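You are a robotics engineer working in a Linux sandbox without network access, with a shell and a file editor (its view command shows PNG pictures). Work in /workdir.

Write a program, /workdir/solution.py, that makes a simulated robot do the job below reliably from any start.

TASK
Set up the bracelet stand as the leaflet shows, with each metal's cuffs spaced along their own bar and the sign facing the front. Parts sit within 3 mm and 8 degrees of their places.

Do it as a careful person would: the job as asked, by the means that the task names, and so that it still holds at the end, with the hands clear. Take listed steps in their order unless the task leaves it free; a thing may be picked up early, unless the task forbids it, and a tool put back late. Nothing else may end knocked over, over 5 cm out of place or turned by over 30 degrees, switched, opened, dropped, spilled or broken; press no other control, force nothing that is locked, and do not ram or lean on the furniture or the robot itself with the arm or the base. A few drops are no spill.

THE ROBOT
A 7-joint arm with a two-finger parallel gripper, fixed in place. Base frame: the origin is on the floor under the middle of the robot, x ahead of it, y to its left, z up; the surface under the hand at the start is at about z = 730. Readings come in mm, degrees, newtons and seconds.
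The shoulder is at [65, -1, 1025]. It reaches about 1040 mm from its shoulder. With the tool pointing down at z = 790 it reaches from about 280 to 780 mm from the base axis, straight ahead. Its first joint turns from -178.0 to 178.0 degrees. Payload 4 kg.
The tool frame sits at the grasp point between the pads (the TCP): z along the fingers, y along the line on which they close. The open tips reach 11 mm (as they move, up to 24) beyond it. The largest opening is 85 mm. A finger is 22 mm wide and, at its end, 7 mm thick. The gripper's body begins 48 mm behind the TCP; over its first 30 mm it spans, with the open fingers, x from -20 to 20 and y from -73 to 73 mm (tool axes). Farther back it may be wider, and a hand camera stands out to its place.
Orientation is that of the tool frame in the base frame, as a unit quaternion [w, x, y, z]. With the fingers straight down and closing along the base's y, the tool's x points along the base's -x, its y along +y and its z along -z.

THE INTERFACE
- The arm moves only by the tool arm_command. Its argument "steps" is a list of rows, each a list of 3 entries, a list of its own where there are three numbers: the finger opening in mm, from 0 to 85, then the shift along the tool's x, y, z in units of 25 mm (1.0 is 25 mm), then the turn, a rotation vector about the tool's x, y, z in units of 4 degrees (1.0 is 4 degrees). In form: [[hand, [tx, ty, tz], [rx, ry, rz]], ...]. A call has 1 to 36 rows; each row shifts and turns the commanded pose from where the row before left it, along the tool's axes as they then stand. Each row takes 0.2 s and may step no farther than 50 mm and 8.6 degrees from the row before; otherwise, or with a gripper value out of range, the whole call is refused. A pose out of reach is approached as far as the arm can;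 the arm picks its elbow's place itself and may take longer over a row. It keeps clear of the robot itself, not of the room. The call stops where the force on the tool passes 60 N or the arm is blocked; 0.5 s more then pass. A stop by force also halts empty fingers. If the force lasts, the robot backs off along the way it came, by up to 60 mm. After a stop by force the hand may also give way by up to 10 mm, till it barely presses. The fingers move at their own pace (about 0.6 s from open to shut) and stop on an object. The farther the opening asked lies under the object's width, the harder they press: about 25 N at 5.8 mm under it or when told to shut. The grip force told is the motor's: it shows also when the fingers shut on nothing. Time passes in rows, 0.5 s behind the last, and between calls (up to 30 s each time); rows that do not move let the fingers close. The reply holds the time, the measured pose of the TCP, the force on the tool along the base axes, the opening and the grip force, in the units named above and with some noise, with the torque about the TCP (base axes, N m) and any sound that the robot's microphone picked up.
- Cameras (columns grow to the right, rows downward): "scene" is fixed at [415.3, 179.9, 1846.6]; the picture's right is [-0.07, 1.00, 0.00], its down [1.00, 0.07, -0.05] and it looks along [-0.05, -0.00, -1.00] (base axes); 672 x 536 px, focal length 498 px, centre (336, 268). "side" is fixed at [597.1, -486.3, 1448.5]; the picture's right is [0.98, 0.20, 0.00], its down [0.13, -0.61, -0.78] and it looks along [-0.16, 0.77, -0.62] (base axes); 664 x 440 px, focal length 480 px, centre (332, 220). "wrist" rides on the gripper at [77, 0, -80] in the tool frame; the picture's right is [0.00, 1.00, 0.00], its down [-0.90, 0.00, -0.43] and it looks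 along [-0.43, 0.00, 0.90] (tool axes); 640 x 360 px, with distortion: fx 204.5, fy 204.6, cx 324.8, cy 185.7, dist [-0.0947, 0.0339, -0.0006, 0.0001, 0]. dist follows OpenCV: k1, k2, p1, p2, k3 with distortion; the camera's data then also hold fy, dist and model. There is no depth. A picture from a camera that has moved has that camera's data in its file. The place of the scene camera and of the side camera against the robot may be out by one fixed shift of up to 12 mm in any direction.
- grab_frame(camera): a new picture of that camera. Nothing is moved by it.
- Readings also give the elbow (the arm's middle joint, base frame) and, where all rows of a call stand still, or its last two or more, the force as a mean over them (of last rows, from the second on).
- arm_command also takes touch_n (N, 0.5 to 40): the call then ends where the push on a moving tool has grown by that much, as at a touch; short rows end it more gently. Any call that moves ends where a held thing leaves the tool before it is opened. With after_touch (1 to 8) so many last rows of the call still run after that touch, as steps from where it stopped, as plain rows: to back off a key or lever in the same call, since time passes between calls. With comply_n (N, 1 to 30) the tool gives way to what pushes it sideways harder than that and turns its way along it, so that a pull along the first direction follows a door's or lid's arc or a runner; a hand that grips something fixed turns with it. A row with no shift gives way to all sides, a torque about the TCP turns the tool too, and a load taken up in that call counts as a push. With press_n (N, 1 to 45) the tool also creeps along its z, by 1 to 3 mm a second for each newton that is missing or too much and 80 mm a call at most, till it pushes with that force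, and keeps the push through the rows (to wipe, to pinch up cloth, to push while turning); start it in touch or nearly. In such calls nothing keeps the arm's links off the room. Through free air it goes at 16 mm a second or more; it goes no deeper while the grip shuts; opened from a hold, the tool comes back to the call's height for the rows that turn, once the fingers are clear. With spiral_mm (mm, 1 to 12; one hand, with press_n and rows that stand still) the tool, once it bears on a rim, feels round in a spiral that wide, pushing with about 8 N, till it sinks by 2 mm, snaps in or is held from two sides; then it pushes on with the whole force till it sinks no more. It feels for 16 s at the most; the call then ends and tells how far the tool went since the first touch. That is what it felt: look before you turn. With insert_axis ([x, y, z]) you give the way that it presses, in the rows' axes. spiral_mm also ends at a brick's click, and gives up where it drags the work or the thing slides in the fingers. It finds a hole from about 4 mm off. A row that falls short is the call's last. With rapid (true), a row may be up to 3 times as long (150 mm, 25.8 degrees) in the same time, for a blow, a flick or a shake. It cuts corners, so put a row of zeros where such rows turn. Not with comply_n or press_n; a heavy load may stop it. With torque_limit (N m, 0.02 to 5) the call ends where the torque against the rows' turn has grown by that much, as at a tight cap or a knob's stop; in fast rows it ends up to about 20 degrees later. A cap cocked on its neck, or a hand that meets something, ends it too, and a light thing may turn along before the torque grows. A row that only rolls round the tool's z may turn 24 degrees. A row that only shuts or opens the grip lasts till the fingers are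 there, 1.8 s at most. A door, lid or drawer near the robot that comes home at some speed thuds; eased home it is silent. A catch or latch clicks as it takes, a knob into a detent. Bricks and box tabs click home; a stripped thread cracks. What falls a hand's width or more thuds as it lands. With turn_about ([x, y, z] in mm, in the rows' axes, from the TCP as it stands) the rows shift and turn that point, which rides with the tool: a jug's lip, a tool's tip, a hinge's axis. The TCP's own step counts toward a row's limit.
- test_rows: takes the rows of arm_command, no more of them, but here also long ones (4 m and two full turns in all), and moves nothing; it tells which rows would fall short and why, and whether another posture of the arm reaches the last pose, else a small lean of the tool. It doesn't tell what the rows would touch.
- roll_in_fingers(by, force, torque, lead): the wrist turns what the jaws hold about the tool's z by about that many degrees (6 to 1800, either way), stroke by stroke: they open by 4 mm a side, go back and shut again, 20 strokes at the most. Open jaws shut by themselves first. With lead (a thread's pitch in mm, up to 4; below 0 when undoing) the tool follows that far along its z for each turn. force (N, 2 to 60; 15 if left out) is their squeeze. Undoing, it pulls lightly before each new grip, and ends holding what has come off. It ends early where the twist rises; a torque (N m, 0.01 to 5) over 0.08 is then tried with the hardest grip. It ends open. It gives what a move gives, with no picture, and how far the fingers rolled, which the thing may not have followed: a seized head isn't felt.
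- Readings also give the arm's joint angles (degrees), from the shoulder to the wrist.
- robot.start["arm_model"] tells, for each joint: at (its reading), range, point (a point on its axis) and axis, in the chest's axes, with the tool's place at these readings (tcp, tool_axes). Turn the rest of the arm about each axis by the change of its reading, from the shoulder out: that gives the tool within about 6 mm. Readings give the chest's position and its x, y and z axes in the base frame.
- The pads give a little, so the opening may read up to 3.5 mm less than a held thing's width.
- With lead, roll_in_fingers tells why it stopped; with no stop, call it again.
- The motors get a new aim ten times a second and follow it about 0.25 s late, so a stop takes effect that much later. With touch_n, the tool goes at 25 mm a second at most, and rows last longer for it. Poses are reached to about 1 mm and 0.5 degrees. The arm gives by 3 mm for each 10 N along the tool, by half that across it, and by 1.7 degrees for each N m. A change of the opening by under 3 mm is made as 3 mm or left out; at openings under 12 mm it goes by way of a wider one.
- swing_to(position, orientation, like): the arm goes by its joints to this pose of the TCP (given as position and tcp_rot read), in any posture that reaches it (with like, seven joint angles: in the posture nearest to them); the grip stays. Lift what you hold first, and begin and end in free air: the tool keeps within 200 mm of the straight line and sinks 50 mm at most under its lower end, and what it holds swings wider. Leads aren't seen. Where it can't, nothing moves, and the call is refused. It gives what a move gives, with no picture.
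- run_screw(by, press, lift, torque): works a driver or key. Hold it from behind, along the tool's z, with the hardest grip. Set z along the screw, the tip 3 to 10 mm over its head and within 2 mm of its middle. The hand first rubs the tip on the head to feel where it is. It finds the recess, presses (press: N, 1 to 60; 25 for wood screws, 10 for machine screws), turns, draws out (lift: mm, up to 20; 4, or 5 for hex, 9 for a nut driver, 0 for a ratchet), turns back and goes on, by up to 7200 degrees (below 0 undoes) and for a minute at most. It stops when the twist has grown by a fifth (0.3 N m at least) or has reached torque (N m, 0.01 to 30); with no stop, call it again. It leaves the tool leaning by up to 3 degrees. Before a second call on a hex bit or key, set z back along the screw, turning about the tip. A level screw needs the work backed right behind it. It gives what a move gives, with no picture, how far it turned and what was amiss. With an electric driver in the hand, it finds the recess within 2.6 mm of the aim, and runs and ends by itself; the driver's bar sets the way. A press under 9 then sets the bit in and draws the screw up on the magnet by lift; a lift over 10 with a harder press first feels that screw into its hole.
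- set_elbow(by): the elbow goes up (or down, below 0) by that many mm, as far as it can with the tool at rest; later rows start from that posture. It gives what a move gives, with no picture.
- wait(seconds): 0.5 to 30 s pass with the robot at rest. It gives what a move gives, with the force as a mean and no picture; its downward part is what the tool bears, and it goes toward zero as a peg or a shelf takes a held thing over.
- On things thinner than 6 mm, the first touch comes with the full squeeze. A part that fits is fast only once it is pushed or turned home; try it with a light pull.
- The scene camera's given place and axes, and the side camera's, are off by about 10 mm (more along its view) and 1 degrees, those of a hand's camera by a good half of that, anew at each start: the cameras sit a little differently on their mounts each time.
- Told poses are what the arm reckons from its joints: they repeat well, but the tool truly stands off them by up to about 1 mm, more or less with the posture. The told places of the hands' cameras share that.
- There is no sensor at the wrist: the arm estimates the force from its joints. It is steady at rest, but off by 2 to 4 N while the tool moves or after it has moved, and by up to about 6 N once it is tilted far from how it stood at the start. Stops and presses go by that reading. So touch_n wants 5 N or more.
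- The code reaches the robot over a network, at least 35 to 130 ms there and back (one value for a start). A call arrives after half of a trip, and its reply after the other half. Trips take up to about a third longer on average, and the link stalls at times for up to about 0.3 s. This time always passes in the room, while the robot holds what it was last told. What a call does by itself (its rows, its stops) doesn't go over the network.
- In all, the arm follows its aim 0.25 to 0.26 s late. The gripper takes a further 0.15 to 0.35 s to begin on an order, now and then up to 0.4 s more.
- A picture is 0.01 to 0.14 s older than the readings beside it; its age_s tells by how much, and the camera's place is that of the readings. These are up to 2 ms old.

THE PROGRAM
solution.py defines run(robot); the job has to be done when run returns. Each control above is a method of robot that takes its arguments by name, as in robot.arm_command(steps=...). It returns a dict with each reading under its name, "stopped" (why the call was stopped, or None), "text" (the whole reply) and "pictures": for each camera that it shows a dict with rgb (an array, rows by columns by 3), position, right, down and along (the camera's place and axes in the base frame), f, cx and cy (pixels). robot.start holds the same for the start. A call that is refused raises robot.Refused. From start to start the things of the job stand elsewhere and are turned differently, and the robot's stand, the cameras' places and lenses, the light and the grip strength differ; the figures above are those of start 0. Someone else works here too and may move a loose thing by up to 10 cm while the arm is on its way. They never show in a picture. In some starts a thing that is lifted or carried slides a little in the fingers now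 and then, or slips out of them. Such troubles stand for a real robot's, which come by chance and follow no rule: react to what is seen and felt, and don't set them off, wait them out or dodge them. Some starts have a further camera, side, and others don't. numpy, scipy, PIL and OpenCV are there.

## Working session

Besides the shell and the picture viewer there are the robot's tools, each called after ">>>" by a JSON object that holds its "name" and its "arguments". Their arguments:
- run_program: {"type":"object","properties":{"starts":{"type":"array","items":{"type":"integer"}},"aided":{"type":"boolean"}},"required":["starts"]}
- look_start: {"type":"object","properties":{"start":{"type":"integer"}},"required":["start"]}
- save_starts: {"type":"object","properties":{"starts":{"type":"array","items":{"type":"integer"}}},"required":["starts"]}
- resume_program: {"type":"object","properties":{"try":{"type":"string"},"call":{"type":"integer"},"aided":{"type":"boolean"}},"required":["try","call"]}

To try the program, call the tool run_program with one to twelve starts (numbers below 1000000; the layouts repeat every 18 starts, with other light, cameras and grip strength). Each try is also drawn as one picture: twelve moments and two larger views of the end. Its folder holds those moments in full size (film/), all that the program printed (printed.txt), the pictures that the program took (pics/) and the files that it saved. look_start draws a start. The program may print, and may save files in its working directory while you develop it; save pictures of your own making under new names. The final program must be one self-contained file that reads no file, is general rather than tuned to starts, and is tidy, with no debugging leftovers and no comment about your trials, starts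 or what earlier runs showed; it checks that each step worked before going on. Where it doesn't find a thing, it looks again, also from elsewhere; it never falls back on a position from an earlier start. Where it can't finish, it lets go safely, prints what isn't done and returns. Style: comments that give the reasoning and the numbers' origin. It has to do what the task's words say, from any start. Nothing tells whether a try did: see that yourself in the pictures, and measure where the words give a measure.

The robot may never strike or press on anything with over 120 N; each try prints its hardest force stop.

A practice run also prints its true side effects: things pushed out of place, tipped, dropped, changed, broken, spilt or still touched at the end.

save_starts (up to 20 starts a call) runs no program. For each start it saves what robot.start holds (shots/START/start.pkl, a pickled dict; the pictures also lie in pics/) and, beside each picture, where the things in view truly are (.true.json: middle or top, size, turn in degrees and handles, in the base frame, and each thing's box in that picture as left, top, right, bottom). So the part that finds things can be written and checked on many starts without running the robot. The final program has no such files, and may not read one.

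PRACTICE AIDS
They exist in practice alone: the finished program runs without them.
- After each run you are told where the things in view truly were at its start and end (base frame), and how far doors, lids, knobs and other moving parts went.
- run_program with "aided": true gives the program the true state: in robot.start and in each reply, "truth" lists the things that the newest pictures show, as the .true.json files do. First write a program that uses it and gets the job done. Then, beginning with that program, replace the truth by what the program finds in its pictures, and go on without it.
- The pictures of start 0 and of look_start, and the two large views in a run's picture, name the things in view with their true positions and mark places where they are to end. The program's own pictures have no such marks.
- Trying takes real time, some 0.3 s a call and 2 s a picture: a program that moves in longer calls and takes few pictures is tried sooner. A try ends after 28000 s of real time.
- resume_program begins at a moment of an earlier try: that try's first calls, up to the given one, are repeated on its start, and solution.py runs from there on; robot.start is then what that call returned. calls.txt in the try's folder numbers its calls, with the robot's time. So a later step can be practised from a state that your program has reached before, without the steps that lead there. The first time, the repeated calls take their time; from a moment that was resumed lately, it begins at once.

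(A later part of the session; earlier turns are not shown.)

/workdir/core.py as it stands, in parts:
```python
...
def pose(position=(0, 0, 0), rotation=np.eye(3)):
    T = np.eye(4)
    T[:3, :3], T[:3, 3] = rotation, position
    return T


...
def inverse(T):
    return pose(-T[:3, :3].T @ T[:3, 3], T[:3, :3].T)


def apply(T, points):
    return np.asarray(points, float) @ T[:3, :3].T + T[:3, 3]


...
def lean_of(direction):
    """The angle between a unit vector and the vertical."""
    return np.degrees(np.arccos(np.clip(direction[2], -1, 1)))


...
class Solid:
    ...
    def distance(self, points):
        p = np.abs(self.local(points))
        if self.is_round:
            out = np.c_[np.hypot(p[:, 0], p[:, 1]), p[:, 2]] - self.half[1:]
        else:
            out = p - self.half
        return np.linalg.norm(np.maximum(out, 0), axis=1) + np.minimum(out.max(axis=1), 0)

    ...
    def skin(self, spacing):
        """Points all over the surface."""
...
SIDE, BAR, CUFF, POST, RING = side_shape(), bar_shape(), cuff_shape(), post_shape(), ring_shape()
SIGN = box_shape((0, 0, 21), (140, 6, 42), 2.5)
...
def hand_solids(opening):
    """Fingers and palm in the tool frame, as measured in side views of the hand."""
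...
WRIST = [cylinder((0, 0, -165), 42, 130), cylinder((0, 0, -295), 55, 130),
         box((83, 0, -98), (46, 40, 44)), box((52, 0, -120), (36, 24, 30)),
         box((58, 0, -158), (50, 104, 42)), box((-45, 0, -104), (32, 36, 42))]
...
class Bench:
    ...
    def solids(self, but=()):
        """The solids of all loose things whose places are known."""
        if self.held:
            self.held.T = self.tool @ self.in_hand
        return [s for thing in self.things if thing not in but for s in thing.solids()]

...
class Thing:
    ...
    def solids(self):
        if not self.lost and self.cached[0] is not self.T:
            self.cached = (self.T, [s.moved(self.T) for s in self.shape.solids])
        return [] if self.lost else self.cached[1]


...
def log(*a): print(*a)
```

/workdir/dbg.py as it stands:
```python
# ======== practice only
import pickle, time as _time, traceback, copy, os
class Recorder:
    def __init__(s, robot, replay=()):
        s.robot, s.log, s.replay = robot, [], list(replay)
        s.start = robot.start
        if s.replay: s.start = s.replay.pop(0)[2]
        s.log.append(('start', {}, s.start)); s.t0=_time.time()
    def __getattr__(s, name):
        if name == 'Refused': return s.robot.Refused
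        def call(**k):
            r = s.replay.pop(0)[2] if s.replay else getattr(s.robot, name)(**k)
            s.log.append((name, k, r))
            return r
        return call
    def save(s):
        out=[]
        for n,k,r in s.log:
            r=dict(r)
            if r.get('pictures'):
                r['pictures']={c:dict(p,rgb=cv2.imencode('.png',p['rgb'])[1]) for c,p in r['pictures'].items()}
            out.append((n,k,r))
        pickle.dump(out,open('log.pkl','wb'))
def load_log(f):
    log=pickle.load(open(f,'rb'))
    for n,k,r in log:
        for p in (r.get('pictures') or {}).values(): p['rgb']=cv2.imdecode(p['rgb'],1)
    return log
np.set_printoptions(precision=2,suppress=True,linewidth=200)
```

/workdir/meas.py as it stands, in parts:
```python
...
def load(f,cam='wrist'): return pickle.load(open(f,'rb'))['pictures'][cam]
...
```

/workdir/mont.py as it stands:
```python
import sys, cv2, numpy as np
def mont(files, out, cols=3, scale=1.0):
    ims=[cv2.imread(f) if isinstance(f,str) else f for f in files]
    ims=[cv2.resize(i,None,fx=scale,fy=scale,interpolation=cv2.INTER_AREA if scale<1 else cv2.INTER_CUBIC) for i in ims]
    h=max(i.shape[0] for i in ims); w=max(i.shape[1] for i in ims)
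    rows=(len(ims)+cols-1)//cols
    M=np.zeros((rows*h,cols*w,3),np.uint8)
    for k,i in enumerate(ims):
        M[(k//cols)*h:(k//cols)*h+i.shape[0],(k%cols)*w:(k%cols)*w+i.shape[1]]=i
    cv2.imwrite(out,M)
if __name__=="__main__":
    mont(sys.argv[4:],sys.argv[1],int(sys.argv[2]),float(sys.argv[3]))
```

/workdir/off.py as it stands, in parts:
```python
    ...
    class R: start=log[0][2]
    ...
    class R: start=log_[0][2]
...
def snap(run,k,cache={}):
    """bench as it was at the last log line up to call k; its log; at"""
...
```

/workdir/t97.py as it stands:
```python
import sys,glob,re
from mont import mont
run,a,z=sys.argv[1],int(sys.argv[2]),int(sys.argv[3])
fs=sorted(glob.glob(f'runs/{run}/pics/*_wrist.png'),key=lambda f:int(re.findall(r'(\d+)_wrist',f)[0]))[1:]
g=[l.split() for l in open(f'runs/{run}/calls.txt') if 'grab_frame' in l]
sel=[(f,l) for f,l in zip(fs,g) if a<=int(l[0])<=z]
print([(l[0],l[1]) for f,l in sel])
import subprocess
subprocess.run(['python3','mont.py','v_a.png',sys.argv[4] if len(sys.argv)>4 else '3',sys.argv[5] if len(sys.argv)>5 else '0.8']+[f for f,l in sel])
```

```bash
cd /workdir && sed -n 95,201p src/b_kit.py; cat t78.py; cat x_under.py
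```

```text
    edges.append(flat_edges((35, 152, -6), (25.6, 25.6), 1, 3))
    return Shape(edges, solids)


def box_shape(centre, size, spacing, twins=HALF_TURN):
    return Shape([box_edges(centre, size, spacing)], [box(centre, size)], twins)


PEG = box_shape((0, 0, -PEG_DEPTH / 2), (13.8, 13.8, PEG_DEPTH), 1.2)
SIDE, BAR, CUFF, POST, RING = side_shape(), bar_shape(), cuff_shape(), post_shape(), ring_shape()
SIGN = box_shape((0, 0, 21), (140, 6, 42), 2.5)
BASE_BOARD, KIT_MAT = board_shape(), mat_shape()
HOLDERS = KIT_MAT.solids[1:]

# The leaflet is an A3 card that leans back by 30 degrees on a prop; its origin is mid its foot.
LEAFLET = Shape([moved_edges(turn(X, 60), flat_edges((0, 148, 0), (420, 297), 0, 10))],
                [box((0, 148, -3), (420, 297, 6)).moved(turn(X, 60)), box((0, 95, 15), (420, 150, 30)),
                 box((0, 2, 2), (420, 12, 4))])

# Only to be kept clear of: the table, the wall at its left end, the bulk of the cloth.
WALL = box((-570, 200, 300), (40, 900, 700))
SURROUNDINGS = [box(TABLE[0] - 20 * Z, (*TABLE[1], 40)), WALL, box((430, 330, TABLE_Z + 12), (190, 90, 24))]


def over(area, u, v, margin=0):
    (middle_u, middle_v, _), (length, width) = area
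    return (abs(u - middle_u) < length / 2 + margin) & (abs(v - middle_v) < width / 2 + margin)


class Ground(Shape):
    """What the parts stand on: the mat, and the base board, which lies loose on it at that pose."""

    def __init__(self, board=np.eye(4)):
        super().__init__([KIT_MAT.edges, moved_edges(board, BASE_BOARD.edges)],
                         KIT_MAT.solids + [s.moved(board) for s in BASE_BOARD.solids])
        self.board = board

    def on_board(self, u, v, margin=0):
        (cos, sin), u, v = self.board[:2, 0], u - self.board[0, 3], v - self.board[1, 3]
        return over(BOARD, cos * u + sin * v, cos * v - sin * u, margin)

    def height(self, u, v, margin=0):
        return np.where(self.on_board(u, v, margin), 0, np.where(over(MAT, u, v, margin), MAT_Z, TABLE_Z))


# ---------------------------------------------------------------- the hand

def tip_reach(opening):
    """How far the tips stand beyond the TCP: they swing on links of 57 mm."""
    return np.sqrt(57.15 ** 2 - (opening / 2 - 5) ** 2) - 33


@functools.lru_cache(maxsize=None)
def hand_solids(opening):
    """Fingers and palm in the tool frame, as measured in side views of the hand."""
    pad, tip = opening / 2, tip_reach(opening)
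    solids = [box((0, 0, -80), (42, 84, 40)), box((0, 0, -54), (30, 44, 12))]
    for s in (-1, 1):
        inner, outer = (s * (pad + 8), tip - 44), (s * (pad + 25.5), tip - 51)
        crank = (s * 60, -65 - 24 * (opening / 85) ** 1.2)
        solids += [box((0, s * (pad + 3.75), tip - 18.75), (22, 7.5, 37.5)),
                   box((0, s * (pad + 10.5), tip - 23), (15, 7, 35)),
                   link(inner, outer, 12, 28), link(outer, crank, 13, 32),
                   link((s * 13, -77), inner, 12, 39), cylinder((0, *inner), 6, 30, True),
                   cylinder((0, *outer), 6.3, 29, True), cylinder((0, *crank), 7, 32, True)]
    return solids


# Behind the palm: wrist, hand camera on its stalk, and two housings, all with some mm to spare.
WRIST = [cylinder((0, 0, -165), 42, 130), cylinder((0, 0, -295), 55, 130),
         box((83, 0, -98), (46, 40, 44)), box((52, 0, -120), (36, 24, 30)),
         box((58, 0, -158), (50, 104, 42)), box((-45, 0, -104), (32, 36, 42))]


@functools.lru_cache(maxsize=None)
def hand_skin(opening, spacing):
    return np.vstack([s.skin(spacing) for s in hand_solids(opening)]
                     + [s.skin(max(spacing, 12)) for s in WRIST])


def within(columns, bounds, margin=0):
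    """Which of the points, given as columns, lie between the bounds."""
    return ((columns > bounds[0, :, None] - margin) & (columns < bounds[1, :, None] + margin)).all(axis=0)


def depth_in(points, solids):
    """How deep each point lies in any of the solids."""
    depths, columns = np.zeros(len(points)), points.T.copy()
    for solid in solids:
        near = within(columns, solid.bounds)
        if near.any():
            depths[near] = np.maximum(depths[near], -solid.distance(points[near]))
    return depths


def clearance(points, solids, enough=20):
    """The least distance between the points and the solids, up to enough."""
    columns, bounds = points.T.copy(), np.reshape([solid.bounds for solid in solids], (-1, 2, 3))
    gaps = np.maximum(bounds[:, 0] - columns.max(axis=1), columns.min(axis=1) - bounds[:, 1]).max(axis=1)
    least = enough
    for k in np.argsort(gaps):
        if gaps[k] > max(least, 0):
            break
        near = within(columns, bounds[k], max(least, 0))
        if near.any():
            least = min(least, solids[k].distance(points[near]).min())
    return least
from off import *
run=sys.argv[1]; a,z=map(int,sys.argv[2:4])
lg=load_log(f'runs/{run}/log.pkl')
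ims=[]
for k in range(a,z+1):
    if lg[k][0]=='grab_frame':
        im=lg[k][2]['pictures']['wrist']['rgb'][...,::-1].copy()
        im=cv2.resize(im[40:340,170:490],None,fx=1.5,fy=1.5,interpolation=cv2.INTER_CUBIC)
        cv2.putText(im,str(k),(5,20),0,0.7,(255,255,0),2); ims.append(im)
while len(ims)%3: ims.append(ims[0]*0)
cv2.imwrite('v_a.png',np.vstack([np.hstack(ims[i:i+3]) for i in range(0,len(ims),3)]))
# practice only: lets one cuff fall between the bars
_seat,_adv=seat,advance
class U: n=0; done=False; which=None; v=0
def seat(bench,part,place):
    if U.which is None:
        rng=np.random.default_rng(int(bench.robot.start['pictures']['wrist']['rgb'].sum()))
        U.which=int(rng.choice([1,2,2,4])); U.v=float(rng.choice([-31,31])); U.u=rng.uniform(10,40) if U.which<4 else 27
    if isinstance(part,Cuff) and not U.done:
        U.n+=1
        if U.n==U.which:
            U.done=True; z=(135 if U.v>0 else 105)+(22 if U.which==4 and U.v>0 else 0)
            for yaw in (90,-90):
                G=shift(U.u,U.v,z)@turn(Z,yaw)@inverse(bench.in_hand)
                if bench.posture(G) is not None: break
            bench.travel(up(50)@G); bench.move([G],12,touch=8)
            log('DROP',part.name,(bench.tool@bench.in_hand)[:3,3])
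            bench.arm.set_fingers(18); bench.arm.send([bench.arm.tool]*2); bench.arm.opening=0.
            bench.move([up(20)@bench.tool]*2,4)
    return _seat(bench,part,place)
def advance(bench,step):
    name=step.parts[0].name
    if U.done and ('copper' in name or ('brass' in name and U.which<4)) or len(REC.log)>1300: raise Stuck("cut")
    return _adv(bench,step)
```

```bash
cd /workdir && python3 t97.py 059_start116 945 1110 6 0.5 2>&1 | tail -2; cat t72.py; python3 t72.py 059_start116 950 1030 | cut -c1-200
```

```text
[('950', '2055.2'), ('954', '2077.9'), ('958', '2083.4'), ('960', '2086.5'), ('962', '2090.0'), ('967', '2099.3'), ('971', '2132.3'), ('975', '2137.4'), ('977', '2140.5'), ('979', '2141.6'), ('984', '2150.7'), ('988', '2184.3'), ('992', '2189.2'), ('994', '2192.4'), ('996', '2193.5'), ('1001', '2202.9'), ('1004', '2205.6'), ('1007', '2227.8'), ('1011', '2232.8'), ('1013', '2235.9'), ('1015', '2237.0'), ('1020', '2246.5'), ('1023', '2251.2'), ('1027', '2258.3'), ('1030', '2265.1'), ('1032', '2269.0'), ('1034', '2272.8'), ('1037', '2277.5'), ('1039', '2283.4'), ('1041', '2294.6'), ('1043', '2299.3'), ('1047', '2308.6'), ('1049', '2319.9'), ('1051', '2324.6'), ('1054', '2333.4'), ('1056', '2349.4'), ('1058', '2354.1'), ('1063', '2364.4'), ('1066', '2374.5'), ('1068', '2379.2'), ('1071', '2387.8'), ('1073', '2392.6'), ('1076', '2398.1'), ('1079', '2406.8'), ('1081', '2411.8'), ('1084', '2418.1'), ('1090', '2429.6'), ('1092', '2431.8'), ('1094', '2435.5'), ('1096', '2439.2'), ('1100', '2449.1'), ('1102', '2455.0'), ('1104', '2462.7'), ('1106', '2467.4')]
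import pickle,sys,numpy as np
from core import *
np.set_printoptions(precision=1,suppress=True,linewidth=200)
run=sys.argv[1]; a,z=int(sys.argv[2]),int(sys.argv[3])
lg=pickle.load(open(f'runs/{run}/log.pkl','rb')); S=pickle.load(open(f'runs/{run}/snaps.pkl','rb')); F=inverse(S[min(S)]['surveyed'])
for k in range(a,min(z+1,len(lg))):
    n,kw,r=lg[k]
    if 'position' in r: print(k,n[:5],len(kw.get('steps',[])),kw['steps'][0][0] if 'steps' in kw else '',kw.get('touch_n',''),r['clock'],apply(F,r['position']),'w',r['gripper_width'],r['gripper_force'],r['ft_force'],np.round(r['joint angles']).astype(int),(r['stopped'] or '')[:70],[l[:80] for l in r['text'].split('\n') if 'sound' in l or 'heard' in l])
    else: print(k,n)
950 grab_frame
951 arm_c 2 85.0  2072.7 [ 41.   70.6 175.3] w 85.2 0.0 [-0.1, 0.1, -0.9] [ 25  35  12  80 -19  67 -83]  []
952 arm_c 14 70.0  2076.2 [-459.1  -49.1  172.7] w 70.0 0.1 [0.0, 0.4, -0.6] [ 81  30  -6  88   4  61 -87]  []
953 arm_c 5 70.0  2077.8 [-459.3  -48.4   54.5] w 70.0 0.1 [-0.4, -0.1, 0.1] [ 81  40  -5  96   5  43 -88]  []
954 grab_frame
955 arm_c 5 70.0 8 2080.7 [-458.   -47.2    0.8] w 70.0 0.0 [0.6, -0.1, 1.0] [ 81  45  -4  98   5  35 -88]  []
956 arm_c 2 70.0 8 2081.6 [-458.3  -47.4   -7.4] w 70.0 0.1 [-0.1, -0.8, 0.1] [ 81  46  -4  99   5  34 -88]  []
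957 arm_c 1 0.0  2083.3 [-458.6  -47.1   -7. ] w 58.5 28.9 [0.3, 0.0, 2.6] [ 81  46  -4  99   5  34 -88]  []
958 grab_frame
959 arm_c 6 0.0 7 2086.4 [-458.2  -47.9   53.8] w 58.5 28.4 [1.3, 0.1, -1.0] [ 81  40  -5  97   4  43 -87]  []
960 grab_frame
961 arm_c 14 0.0  2089.9 [-196.3  149.2   77.7] w 58.5 29.0 [-0.2, 0.5, -1.3] [ 52  47   6  74  -5  58 -91]  []
962 grab_frame
963 arm_c 2 0.0 8 2091.3 [-198.1  150.3   59.1] w 58.5 28.6 [-0.2, -0.2, 0.1] [ 53  49   6  74  -5  57 -91]  []
964 arm_c 20 0.0 8 2095.9 [-198.2  148.7    2.7] w 58.5 28.9 [-0.7, -0.7, 3.2] [ 53  54   6  77  -6  50 -91]  []
965 arm_c 1 70.0  2097.1 [-198.1  148.8    1.8] w 70.0 0.0 [0.2, -0.3, 1.1] [ 53  54   6  77  -6  50 -91]  []
966 arm_c 7 70.0  2099.1 [-198.   148.9   65. ] w 70.0 0.1 [0.0, 0.7, 0.1] [ 53  48   6  75  -6  57 -91]  []
967 grab_frame
968 arm_c 1 70.0  2130.1 [-198.1  148.9   78.5] w 70.0 0.0 [-0.7, -0.1, -1.2] [ 53  47   7  74  -5  59 -91]  []
969 arm_c 4 9.1  2131.4 [-202.5  123.4   78.7] w 8.8 0.1 [1.0, 1.0, -0.7] [  55   46    9   78   -7   58 -100]  []
970 arm_c 1 9.1  2132.2 [-202.2  123.8   67.7] w 8.8 0.2 [0.2, 0.2, -0.2] [  55   46    8   79   -6   57 -101]  []
971 grab_frame
972 arm_c 5 9.1 8 2135.0 [-204.3  123.9   14.2] w 8.8 0.2 [0.8, 0.8, -1.6] [  55   51    8   81   -7   50 -101]  []
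973 arm_c 2 9.1 8 2136.1 [-204.1  121.9    5.9] w 8.8 0.0 [-0.1, -0.4, -0.5] [  55   52    8   81   -7   50 -101]  []
974 arm_c 1 0.0  2137.3 [-204.1  122.     6.1] w 4.0 25.7 [-0.3, 0.5, 0.3] [  55   52    8   81   -7   50 -101]  []
975 grab_frame
976 arm_c 6 0.0 7 2140.4 [-202.8  123.7   68.1] w 4.0 25.1 [-0.6, 0.0, -1.0] [  55   46    8   78   -6   57 -100]  []
977 grab_frame
978 arm_c 2 0.0  2141.5 [-203.5  122.4   80.9] w 4.0 26.0 [-0.6, 0.8, -1.0] [  55   44    8   81   -7   55 -100]  []
979 grab_frame
980 arm_c 2 0.0 8 2142.9 [-203.6  123.8   64.1] w 4.0 25.6 [0.7, -0.7, 0.5] [  55   46    8   81   -7   54 -100]  []
981 arm_c 20 0.0 8 2147.4 [-202.9  124.3    6.2] w 4.0 25.4 [0.6, 0.3, 0.2] [ 54  51   7  82  -8  47 -99]  []
982 arm_c 1 9.1  2148.7 [-202.9  124.3    6.2] w 10.0 0.0 [0.7, 0.4, 0.4] [ 54  51   7  83  -8  47 -99]  []
983 arm_c 7 9.1  2150.7 [-203.3  124.5   68.2] w 10.0 0.1 [-0.1, -0.3, -0.2] [  55   46    8   80   -7   55 -100]  []
984 grab_frame
985 arm_c 1 9.1  2181.5 [-203.   124.9   82.4] w 10.0 0.0 [-0.3, 0.3, -0.6] [  55   44    8   80   -7   57 -100]  []
986 arm_c 6 9.1  2183.3 [-188.6  120.1   83.1] w 10.0 0.1 [-0.4, -0.3, 0.0] [ 35  47  -7  79 -15  59 -66]  []
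987 arm_c 2 9.1  2184.3 [-188.9  120.6   67.3] w 10.0 0.1 [-0.9, 0.9, -0.8] [ 35  48  -7  80 -15  57 -66]  []
988 grab_frame
989 arm_c 5 9.1 8 2187.0 [-189.4  122.8   15.2] w 10.0 0.0 [-0.1, -0.1, 1.0] [ 35  52  -8  81 -16  50 -64]  []
990 arm_c 2 9.1 8 2188.0 [-187.6  123.4    7.9] w 10.0 0.1 [-0.9, 1.6, 4.0] [ 35  54  -8  81 -16  51 -64]  []
991 arm_c 1 0.0  2189.2 [-187.9  123.1    7.7] w 4.5 26.3 [0.0, 0.2, 3.7] [ 35  54  -7  81 -16  51 -64]  []
992 grab_frame
993 arm_c 6 0.0 7 2192.3 [-189.8  122.4   69.3] w 4.5 26.3 [-0.9, 2.1, -0.3] [ 35  48  -7  80 -16  56 -66]  []
994 grab_frame
995 arm_c 2 0.0  2193.4 [-187.5  124.1   84.1] w 4.5 26.1 [0.3, 2.2, -0.2] [ 36  48  -6  76 -15  62 -67]  []
996 grab_frame
997 arm_c 2 0.0 8 2194.8 [-188.3  123.8   67.2] w 4.5 25.9 [-0.7, 1.0, 0.1] [ 35  49  -8  77 -14  60 -68]  []
998 arm_c 20 0.0 8 2199.5 [-187.9  124.1    9.9] w 4.5 26.1 [-0.2, 0.4, 0.6] [ 35  54  -7  79 -14  53 -66]  []
999 arm_c 1 9.1  2200.7 [-187.7  124.3   10.2] w 10.0 0.0 [-0.1, 0.2, 0.7] [ 36  54  -7  78 -14  54 -66]  []
1000 arm_c 7 9.1  2202.7 [-188.3  123.9   71.9] w 10.0 0.1 [-0.6, 1.3, 0.0] [ 36  49  -7  77 -14  60 -68]  []
1001 grab_frame
1002 arm_c 5 85.0  2204.6 [-184.5  155.8   54. ] w 85.2 0.1 [-0.1, 1.3, -0.7] [ 27  63 -14  57 -20  77 -57]  []
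1003 arm_c 2 85.0  2205.5 [-185.4  153.5   23.9] w 85.2 0.1 [-1.8, 0.5, 0.2] [ 27  65 -14  59 -20  74 -56]  []
1004 grab_frame
1005 arm_c 1 85.0  2224.2 [-185.4  153.8   37.6] w 85.2 0.1 [-1.1, 1.4, 0.8] [ 27  64 -14  58 -20  75 -57]  []
1006 arm_c 15 16.1  2227.7 [-222.2  148.    71.1] w 16.0 0.2 [0.6, 0.6, -0.5] [ 44  45 -14  84  14  46 -18]  []
1007 grab_frame
1008 arm_c 5 16.1 8 2230.6 [-224.1  150.7   15.5] w 16.0 0.1 [0.1, -0.2, 1.0] [ 44  50 -13  85  15  39 -19]  []
1009 arm_c 2 16.1 8 2231.6 [-223.9  149.6    8.3] w 16.0 0.1 [1.4, 0.7, 1.0] [ 45  51 -13  85  16  38 -19]  []
1010 arm_c 1 0.0  2232.7 [-224.   149.8    8.4] w 4.0 25.4 [2.1, 0.9, 1.1] [ 45  51 -13  85  16  38 -19]  []
1011 grab_frame
1012 arm_c 6 0.0 7 2235.9 [-224.5  150.4   70.8] w 4.0 24.8 [0.5, 1.5, 0.5] [ 43  46 -16  82  15  47 -18]  []
1013 grab_frame
1014 arm_c 2 0.0  2236.9 [-224.5  148.2   78.2] w 4.0 25.0 [1.7, 0.4, -0.4] [ 45  43 -14  86  16  43 -21]  []
1015 grab_frame
1016 arm_c 2 0.0 8 2238.3 [-225.   148.8   61.7] w 4.0 25.6 [1.3, 0.3, 0.3] [ 45  45 -13  87  17  41 -21]  []
1017 arm_c 20 0.0 8 2242.8 [-223.1  149.     8.5] w 4.0 25.2 [1.0, -1.9, 7.5] [ 46  50 -11  88  18  34 -22]  []
1018 arm_c 1 16.1  2244.4 [-223.   148.6    8.4] w 16.0 0.1 [0.4, -0.2, 0.2] [ 46  50 -11  88  18  34 -22]  []
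1019 arm_c 7 16.1  2246.4 [-224.1  149.3   67.4] w 16.0 0.1 [0.8, 0.2, -0.2] [ 45  44 -14  86  16  41 -20]  []
1020 grab_frame
1021 arm_c 15 85.0  2250.2 [-184.5  155.    52.5] w 85.2 0.0 [-0.9, 1.4, -0.4] [ 27  63 -13  58 -20  76 -57]  []
1022 arm_c 2 85.0  2251.1 [-184.6  155.3   25.4] w 85.2 0.1 [-1.0, 0.9, 0.5] [ 28  65 -13  58 -20  75 -56]  []
1023 grab_frame
1024 arm_c 2 85.0  2252.3 [-184.5  154.8   54.1] w 85.2 0.0 [-1.2, 0.5, 0.7] [ 28  63 -13  58 -20  77 -57]  []
1025 arm_c 22 85.0  2257.3 [-212.9  156.5   53.9] w 85.2 0.0 [-0.2, -1.3, -1.1] [ 60  74 -10  31  32 103  39]  []
1026 arm_c 2 85.0  2258.3 [-214.1  157.4   23.7] w 85.2 0.1 [0.9, -1.5, -1.1] [ 61  77 -10  31  32 101  38]  []
1027 grab_frame
1028 arm_c 3 85.0  2259.6 [-214.   157.4   83.4] w 85.2 0.1 [0.6, -2.4, -0.6] [ 61  72 -10  29  32 106  41]  []
1029 arm_c 24 85.0  2265.0 [-108.5  150.1  193.6] w 85.2 0.0 [-1.1, 0.1, 0.1] [ 29  44  -4  62 -17  79 -73]  []
1030 grab_frame
```

View /workdir/v_a.png

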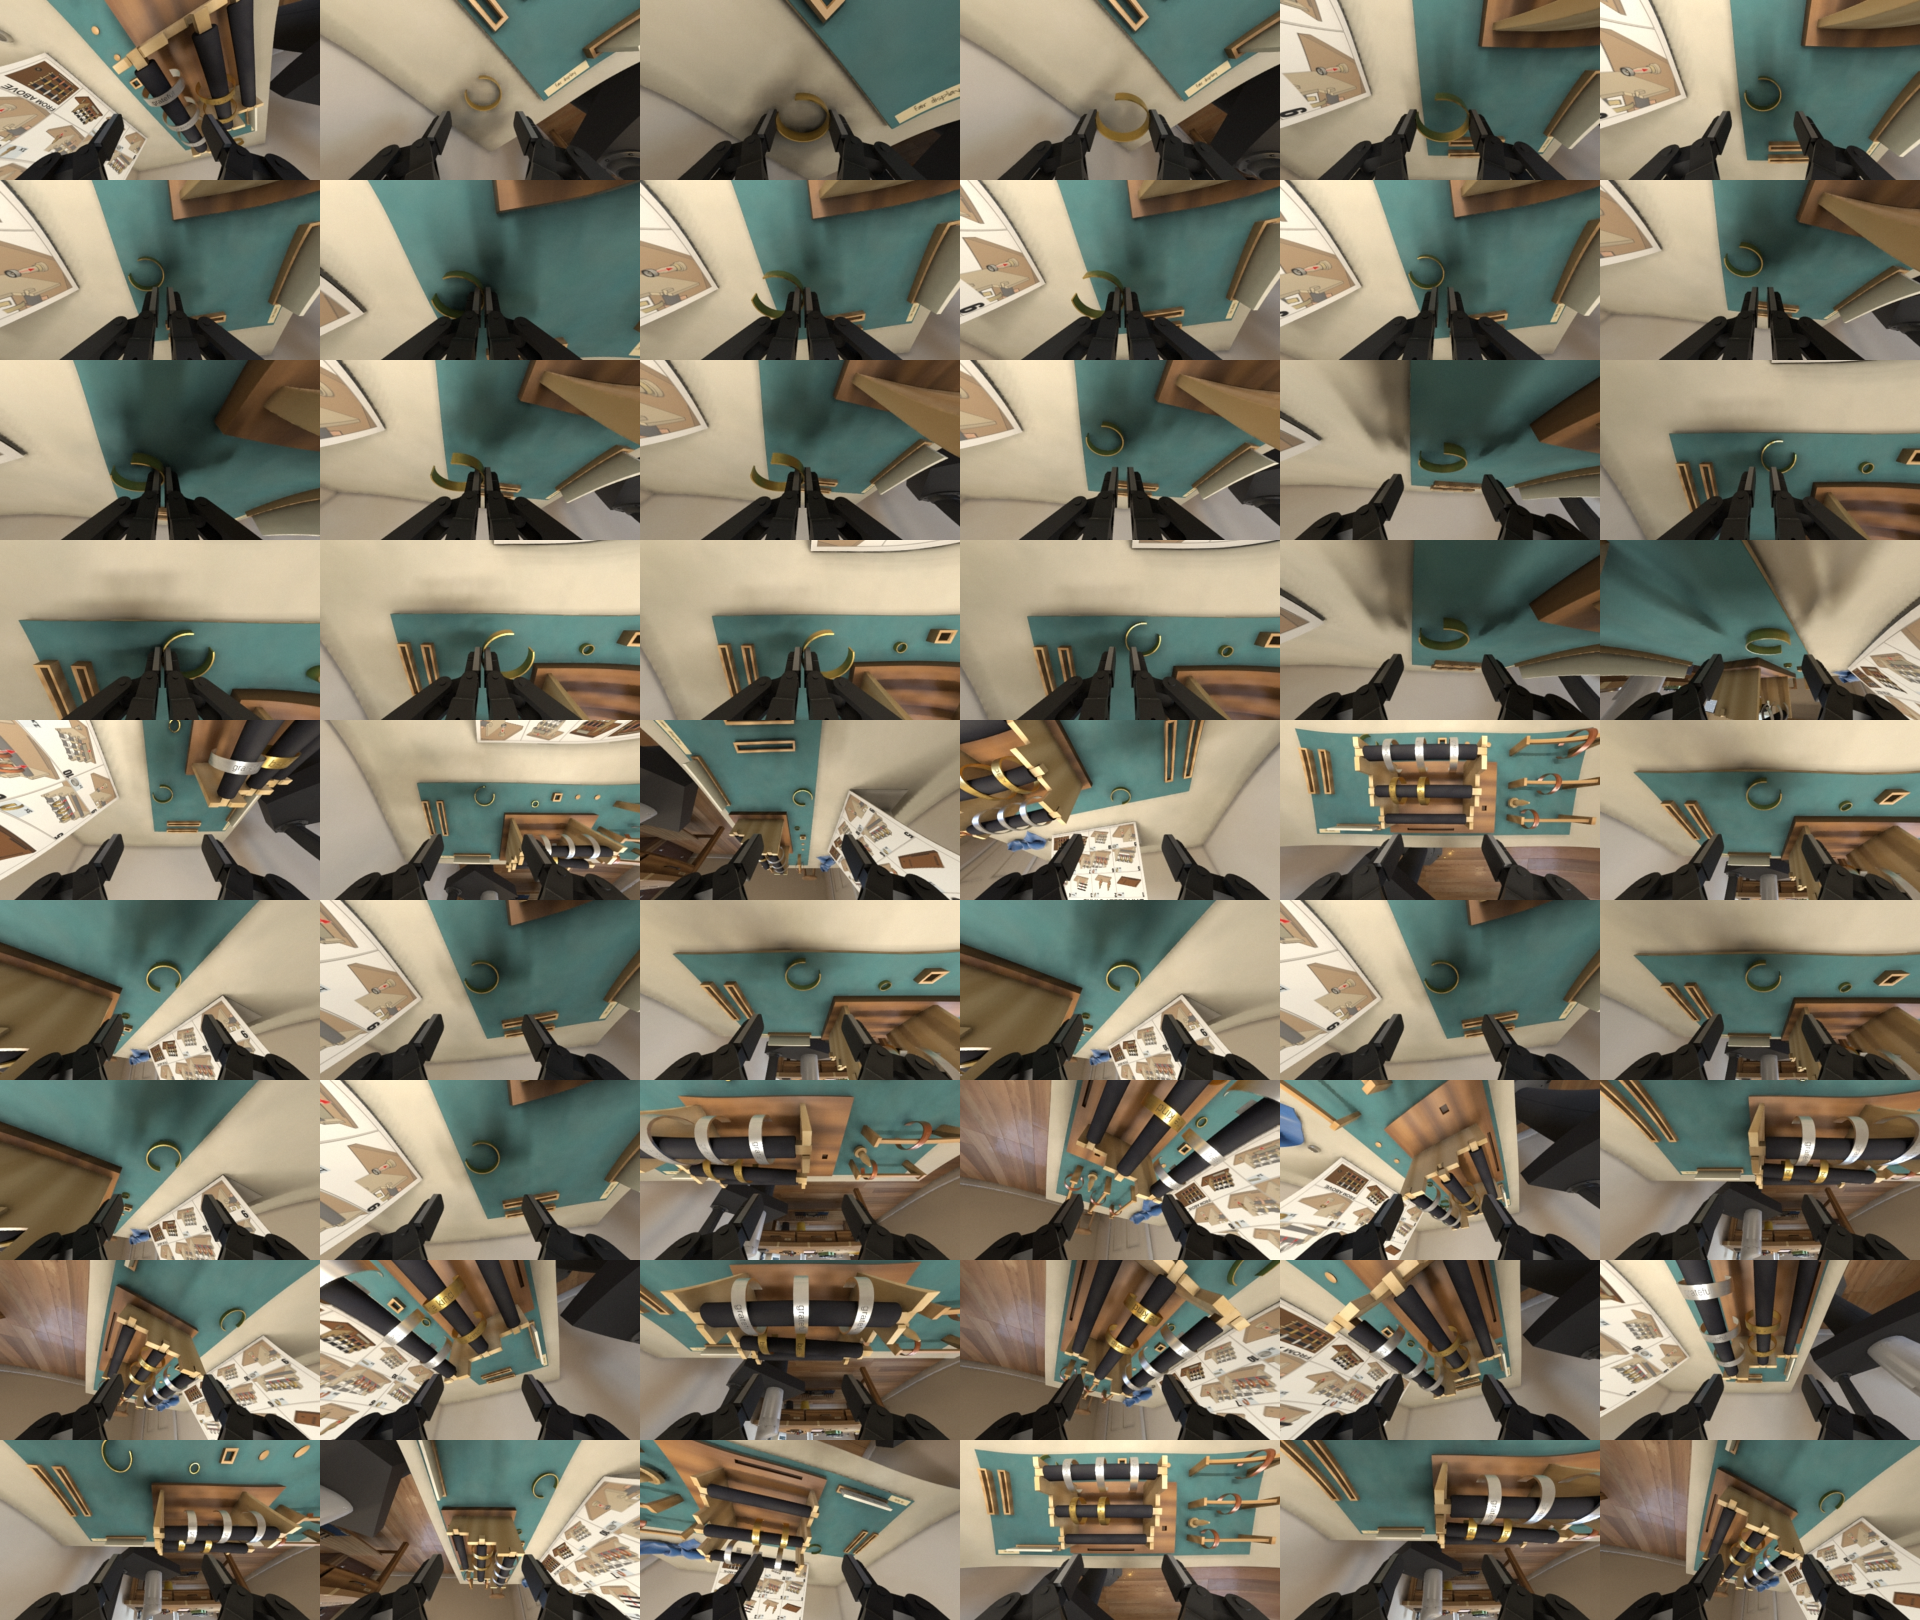

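```bash
cd /workdir && cat off.py | head -40; cat > t106.py <<'E'
from off import *
for run,ks in (('059_start11',range(656,666)),('059_start116',list(range(770,776))+list(range(970,976))+list(range(988,1004))+[1009,1022,1026])):
    lg=load_log(f'runs/{run}/log.pkl'); S=pickle.load(open(f'runs/{run}/snaps.pkl','rb'))
    for k in ks:
        if 'position' not in lg[k][2]: continue
        kk=max(s for s in S if s<=k)
        b,_,_=snap(run,kk); r=lg[k][2]
        from scipy.spatial.transform import Rotation as R
        q=r['tcp_rot']; T=inverse(b.frame)@pose(r['position'],R.from_quat([*q[1:],q[0]]).as_matrix())
        pts=np.vstack([s.skin(2) for s in hand_solids(round(r['gripper_width']))+WRIST]); w=apply(T,pts); out=[]
        for th in b.things:
            if th.solids() and not (th.name=='brass cuff' and abs(th.T[2,0])>.5):
                d=np.min([s.distance(w) for s in th.solids()],axis=0); 
                if d.min()<6: out.append((th.name,round(d.min(),1),pts[d.argmin()].round().tolist()))
        print(run,k,r['ft_force'],round(lean_of(-T[:3,2])),out)
E
OMP_NUM_THREADS=1 python3 t106.py
```

```text
from core import *
exec(open('/workdir/dbg.py').read())
from mont import mont
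import glob,time,sys
def kit():
    sides=[Side('s',shift(*p,-4.5)) for p in SIDE_HOLDERS]
    bars=[Bar('b',shift(u,60,-6)@turn(Z,90)) for u in (-167,-222,-277)]
    cuffs=[Cuff('c',shift(u,v,17)) for v in RACK_V for u in RACK_PLACES]
    return sides+bars+cuffs+[Sign('sign',shift(*SIGN_HOLDER,-18)),Thing('leaflet',LEAFLET,shift(50,230,TABLE_Z))]
def surveyed(i):
    f=sorted(glob.glob(f'/workdir/runs/0[01][90]_start{i}/log.pkl'))[-1]
    log=load_log(f)
    class R: start=log[0][2]
    b=Bench(R); b.things=kit(); pics=[r['pictures']['wrist'] for n,k,r in log if n=='grab_frame']
    b.frame=b.surveyed_frame=find_mat(pics[:1]); b.calibrate(pics,b.ground,True)
    return b,pics
def overlay(view,items,solids=(),sc=2,crop=None):
    im=cv2.resize(view.picture['rgb'][...,::-1],None,fx=sc,fy=sc,interpolation=cv2.INTER_CUBIC); allp=[]
    for shape,T in items:
        rows=view.outline(shape,T); rows=rows[view.unhidden(rows[:,:3],list(solids)+[s.moved(T) for s in shape.solids])]
        for x,y in (view.project(rows[:,:3])[0]+0.5)*sc-0.5:
            im[int(round(y)),int(round(x))]=(255,0,255)
    if crop is not None:
        c=((view.project(np.array(crop[0],float)[None])[0][0]+0.5)*sc).astype(int); h=crop[1]*sc
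        im=cv2.getRectSubPix(im,(2*h,2*h),(float(c[0]),float(c[1])))
    return im
def restore(run):
    """bench with frame and mount of a run, and its log"""
    log_=load_log(f'/workdir/runs/{run}/log.pkl')
    class R: start=log_[0][2]
    src=open(f'/workdir/runs/{run}/solution.py').read()
    if 'def resumed' in src:
        ns=dict(globals()); i=src.index('def resumed'); exec(src[i:src.index('    return b',i)+13],ns)
        R.wait=lambda seconds:log_[1][2]; b=ns['resumed'](R)
    else: b=Bench(R); b.things=kit()
    l=[x for x in open(f'/workdir/runs/{run}/log.txt') if 'survey' in x][0].split('[')
    F,M=[from_twist(np.array([float(x) for x in s.split(']')[0].split()])) for s in l[2:4]]
    b.frame=b.surveyed_frame=F; b.mount_error=M
    def at(k):
        for n,a,r in log_[:k+1][::-1]:
059_start11 656 [0.5, -1.1, 1.4] 10 [('bar', np.float64(3.7), [20.0, -19.0, -28.0]), ('aluminium cuff', np.float64(2.6), [16.0, -50.0, -42.0]), ('aluminium cuff', np.float64(-0.6), [16.0, -7.0, -34.0]), ('aluminium cuff', np.float64(4.2), [16.0, 42.0, -32.0])]
059_start11 658 [1.1, -2.1, 1.5] 10 [('bar', np.float64(0.9), [60.0, 20.0, -80.0]), ('aluminium cuff', np.float64(-0.6), [7.0, -53.0, -65.0]), ('aluminium cuff', np.float64(-0.6), [16.0, -7.0, -55.0]), ('aluminium cuff', np.float64(3.2), [16.0, 49.0, -63.0])]
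059_start11 659 [1.4, -1.3, 7.0] 10 [('bar', np.float64(0.0), [60.0, 20.0, -84.0]), ('aluminium cuff', np.float64(-0.6), [7.0, -62.0, -73.0]), ('aluminium cuff', np.float64(-0.6), [60.0, -8.0, -92.0]), ('aluminium cuff', np.float64(3.1), [21.0, 42.0, -60.0])]
059_start11 660 [0.2, -0.9, 6.2] 10 [('bar', np.float64(-0.1), [60.0, 20.0, -84.0]), ('aluminium cuff', np.float64(-0.6), [8.0, -53.0, -66.0]), ('aluminium cuff', np.float64(-0.6), [17.0, -2.0, -60.0]), ('aluminium cuff', np.float64(2.6), [21.0, 42.0, -60.0])]
059_start11 662 [0.7, -1.6, 0.1] 9 [('bar', np.float64(2.6), [20.0, -17.0, -29.0]), ('aluminium cuff', np.float64(2.1), [16.0, -50.0, -44.0]), ('aluminium cuff', np.float64(-0.6), [8.0, -9.0, -3.0]), ('aluminium cuff', np.float64(3.7), [16.0, 42.0, -35.0])]
059_start11 664 [-0.3, -0.8, -1.5] 9 []
059_start11 665 [-0.2, -1.9, 1.4] 10 []
059_start116 770 [-0.3, -1.3, -1.1] 39 []
059_start116 772 [1.1, -2.4, -1.4] 39 []
059_start116 773 [-0.3, -1.3, -0.4] 40 []
059_start116 774 [0.0, -1.3, -0.1] 40 []
059_start116 970 [0.2, 0.2, -0.2] 2 []
059_start116 972 [0.8, 0.8, -1.6] 1 [('side', np.float64(1.5), [106.0, 20.0, -76.0])]
059_start116 973 [-0.1, -0.4, -0.5] 2 [('side', np.float64(0.3), [106.0, 20.0, -76.0])]
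059_start116 974 [-0.3, 0.5, 0.3] 2 [('side', np.float64(0.2), [106.0, 20.0, -76.0])]
059_start116 989 [-0.1, -0.1, 1.0] 18 [('side', np.float64(-1.8), [43.0, 52.0, -137.0]), ('aluminium cuff', np.float64(0.3), [83.0, 52.0, -137.0])]
059_start116 990 [-0.9, 1.6, 4.0] 18 [('side', np.float64(-3.3), [37.0, 52.0, -139.0]), ('aluminium cuff', np.float64(0.3), [81.0, 52.0, -137.0])]
059_start116 991 [0.0, 0.2, 3.7] 18 [('side', np.float64(-3.4), [37.0, 52.0, -139.0]), ('aluminium cuff', np.float64(0.2), [81.0, 52.0, -137.0])]
059_start116 993 [-0.9, 2.1, -0.3] 18 []
059_start116 995 [0.3, 2.2, -0.2] 18 []
059_start116 997 [-0.7, 1.0, 0.1] 18 []
059_start116 998 [-0.2, 0.4, 0.6] 18 [('side', np.float64(0.2), [37.0, 52.0, -137.0]), ('aluminium cuff', np.float64(4.7), [83.0, 52.0, -137.0])]
059_start116 999 [-0.1, 0.2, 0.7] 18 [('side', np.float64(0.7), [37.0, 52.0, -137.0]), ('aluminium cuff', np.float64(5.2), [83.0, 52.0, -137.0])]
059_start116 1000 [-0.6, 1.3, 0.0] 18 []
059_start116 1002 [-0.1, 1.3, -0.7] 35 []
059_start116 1003 [-1.8, 0.5, 0.2] 35 []
059_start116 1009 [1.4, 0.7, 1.0] 8 []
059_start116 1022 [-1.0, 0.9, 0.5] 35 []
059_start116 1026 [0.9, -1.5, -1.1] 35 []
```

```bash
cd /workdir && cat cover.py; sed -n 40,80p off.py; cat drops.py | head -60; python3 -c "
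from core import *
print([(len(s.skin)) for s in (SIDE,BAR,CUFF,POST,RING,SIGN)])"; cat e50.py | head -20
```

```text
from drops import *
import glob
def advance(b,spare,g,note):
    for p in spare:
        if isinstance(p,Cuff) and p.off(g)[0]<15 and choose_move(b,p,p.T,g,[up(2.5)@p.T]): note.append('nudge'); p.T=g; return True
        m=plan(b,p,g)
        if m: p.T=m.place; p.aims=[p.T]; note.append(f'{m.room:.1f}'); return True
    for p in spare:
        P=Planner(b,p)
        for beside,by in itertools.product((0,.7,-.7),P.slides()):
            if P.push(by,beside): p.T=pose(by)@p.T; note.append('shove%d'%np.linalg.norm(by)+'b'*(beside!=0)); return True
    for p in spare:
        gap=lambda o: clearance(apply(p.T,p.shape.skin),o.solids(),40)
        for o in sorted(b.parts(),key=gap):
            if o is not p and gap(o)<40 and (isinstance(o,Cuff) or not over(BOARD,*o.T[:2,3])):
                m=Planner(b,o).away_from(apply(p.T,p.shape.middle))
                if m: note.append(f'aside{o.T[:2,3].round()}>{m.place[:2,3].round()}'); o.T=m.place; o.aims=[o.T]; return True
    return False
GROUPS=[(0,2),(2,5),(5,8),(8,11),(11,14),(14,15),(15,16),(16,17),(17,18)]
def test(c):
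    b,parts,goals=load(c); _,kit,_=scene(c['layout']); k=c['k']; out=[]; t=time.time(); parts[k].aims=[goals[k]]
    for a,z in GROUPS:
        step=Step(parts[a:z],goals[a:z])
        odd=[p for p in step.parts if not any(p.is_at(g) for g in step.places) and not any(apart(p.T,x.T)[0]<3 and apart(p.T,x.T)[1]<9 for x in kit)]
        if odd:
            note=[]; tw=[to_twist(p.T).round().astype(int).tolist() for p in odd]; ok=True
            for n in range(12):
                if not empty_places(step): break
                spare=sorted([p for p in step.parts if not any(p.is_at(g) for g in step.places)],key=lambda p: not p.aims)
                if not advance(b,spare,empty_places(step)[0],note): break
            out.append(f"{'FAIL ' if empty_places(step) else ''}{odd[0].name} {tw} {' '.join(note)}")
        for p,g in zip(step.parts,step.places): p.T=g
    print(c['n'],'L',c['layout'],'late' if c['late'] else '',' | '.join(out),f'{time.time()-t:.0f}s',flush=True)
def cases():
    return {c['n']:c for f in glob.glob('v/drops*.pkl') for c in pickle.load(open(f,'rb'))}
if __name__=='__main__':
    C=cases()
    for a in sys.argv[1:]:
        for n in (range(*map(int,a.split(':'))) if ':' in a else [int(a)]):
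            if n in C and min(T[2,3] for T in C[n]['Ts'])>-100: test(C[n])
        for n,a,r in log_[:k+1][::-1]:
            if 'gripper_width' in r: b.arm.note(r); break
        class Rb:
            def grab_frame(camera): return log_[k][2]
        b.robot=Rb
        return b.look()
    return b,log_,at
def resurvey(run):
    """bench as after the kit's refit in the survey of that run, its log, at, and the survey's views"""
    b,lg,at=restore(run)
    k=int([x for x in open(f'/workdir/runs/{run}/log.txt') if 'survey' in x][0][1:].split(']')[0])
    views=[b.view(r['pictures']['wrist']) for n,a,r in lg[:k+1] if n=='grab_frame' and 'wrist' in r['pictures']]
    find_leaflet(b,b.things[-1],views)
    for p in b.things[:-1]: p.T=refit(b,p,nearest(views,p.T[:3,3],4),p.T,p.play)[0]
    return b,lg,at,views
def looks(lg,at,a,z): return [at(k) for k in range(a,z+1) if lg[k][0]=='grab_frame']
def snap(run,k,cache={}):
    """bench as it was at the last log line up to call k; its log; at"""
    if run not in cache: cache.clear(); cache[run]=restore(run),pickle.load(open(f'/workdir/runs/{run}/snaps.pkl','rb'))
    (b,lg,at),S=cache[run]; s=S[max(j for j in S if j<=k)]
    b.frame,b.surveyed_frame,b.mount_error=s['frame'],s['surveyed'],s['mount']; b.things=[]
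    for c,n,T,lost in s['things']:
        t=Thing(n,LEAFLET,T) if c=='Thing' else globals()[c](n,T); t.lost=lost; b.things.append(t)
    for n,a,r in lg[:k+1][::-1]:
        if 'gripper_width' in r: b.arm.note(r); break
    return b,lg,at
"""own physics model of the kit: where do dropped parts come to rest?"""
from t6 import *
import mujoco
def q(T):
    x,y,z,w=Rotation.from_matrix(T[:3,:3]).as_quat(); return f'pos="{T[0,3]/1e3} {T[1,3]/1e3} {T[2,3]/1e3}" quat="{w} {x} {y} {z}"'
def geom(s,extra=''):
    h=s.half/1e3
    return f'<geom type="cylinder" size="{h[0]} {h[2]}" {q(s.T)} {extra}/>' if s.is_round else f'<geom type="box" size="{h[0]} {h[1]} {h[2]}" {q(s.T)} {extra}/>'
def simulate(b,free,part,vel,spin):
    static=[s for t in b.things if t not in free for s in t.solids()]+FIXTURES.solids+SURROUNDINGS[:2]
    xml='<mujoco><option timestep="0.0005"/><default><geom friction="0.6 0.005 0.0003" condim="6" solref="0.004 1"/></default><worldbody>'+''.join(geom(s) for s in static)
    for p in free:
        d=8000 if isinstance(p,(Cuff,Ring)) else 700
        xml+=f'<body {q(p.T)}><freejoint/>'+''.join(geom(s,f'density="{d}"') for s in p.shape.solids)+'</body>'
    m=mujoco.MjModel.from_xml_string(xml+'</worldbody></mujoco>'); d=mujoco.MjData(m)
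    k=free.index(part); d.qvel[6*k:6*k+3]=vel/1e3; d.qvel[6*k+3:6*k+6]=part.T[:3,:3].T@spin
    mujoco.mj_step(m,d,6000)
    for k,p in enumerate(free):
        x=d.qpos[7*k:7*k+7]; T=pose(x[:3]*1e3,Rotation.from_quat(x[[4,5,6,3]]).as_matrix())
        if p is part or apart(T,p.T)[0]>3 or apart(T,p.T)[1]>8: p.T=T
def case(n):
    rng=np.random.default_rng(n); i=int(rng.integers(18)); b,parts,goals=scene(i)
    k=[rng.integers(2),2+rng.integers(3),5+rng.integers(9),5+rng.integers(9),14,15+rng.integers(2),17][n%7]
    cf=parts[5:14]; order=rng.permutation(9); Ts=[c.T for c in cf]
    for c,j in zip(cf,order): c.T=Ts[j]
    for p,g in zip(parts[:k],goals): p.T=g
    p=parts[k]; m=plan(b,p,goals[k]); late=rng.random()<0.3
    b.arm.tool=b.frame@m.way_out[-1]@m.grip.T; b.held=p; b.in_hand=inverse(m.grip.T); b.load=apply(b.in_hand,p.shape.skin); b.arm.reading=dict(b.arm.reading,gripper_width=m.grip.width)
    T0=p.T; route=b.route(p.way_in(m.place,0)[0]@m.grip.T,0); b.held=None
    path=along_path([T0]+m.way_out+[T@b.in_hand for T in route],3)
    s=np.cumsum([0]+[apart(a,c)[0] for a,c in zip(path,path[1:])])
    j=min(np.searchsorted(s,rng.uniform(125,s[-1]) if late else rng.uniform(25,125)),len(path)-2)
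    p.T=path[j]; vel=unit(path[j+1][:3,3]-path[j][:3,3])*rng.uniform(0,150)
    free=[x for x in parts if x is p or not isinstance(x,(Side,Sign,Post,Ring)) or (isinstance(x,(Post,Ring)) and parts.index(x)>k)]
    simulate(b,free,p,vel+rng.normal(0,40,3),rng.normal(0,3 if k<2 else 2,3))
    return dict(n=n,layout=i,k=int(k),late=bool(late),Ts=[x.T for x in parts])
def load(c):
    b,parts,goals=scene(c['layout'])
    for p,T in zip(parts,c['Ts']): p.T=T
    return b,parts,goals
if __name__=='__main__':
    out=[]
    for n in range(int(sys.argv[1]),int(sys.argv[2])):
        t=time.time()
        try: c=case(n)
        except Exception as e: print(n,'ERR',repr(e)); continue
        out.append(c); print(n,c['layout'],c['k'],c['late'],to_twist(c['Ts'][c['k']]),round(time.time()-t,1),flush=True)
        pickle.dump(out,open(f'v/drops{sys.argv[1]}.pkl','wb'))
[1690, 620, 336, 422, 144, 384]
from ed import sub
sub('i_job.py',
(('def make_room(','# ------------------------------------------'+'---------------------- the job'),
'''def set_aside(bench, part, spot=None):
    """Moves the part well away from that spot, or from where it is. Tells whether there is a way."""
    move = Planner(bench, part).away_from(part.T[:3, 3] if spot is None else spot)
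    if move:
        transfer(bench, part, move)
    return bool(move)


def first_to_go(bench, part):
    """What to take away so as to be rid of this part: the cuffs on it, or else the part itself.
    Sides, post and rings stay once they stand on the board, as they may bear more."""
    if isinstance(part, Bar):
        return [cuff for cuff in bench.parts(Cuff) if cuff.is_on_bar(bench.ground)
                and clearance(apply(cuff.T, CUFF.skin), part.solids()) < 5] or [part]
    stands = bench.ground.on_board(*part.T[:2, 3]) and abs(part.T[2, 2]) > 0.9
    return [] if stands and isinstance(part, (Side, Post, Ring)) else [part]
```

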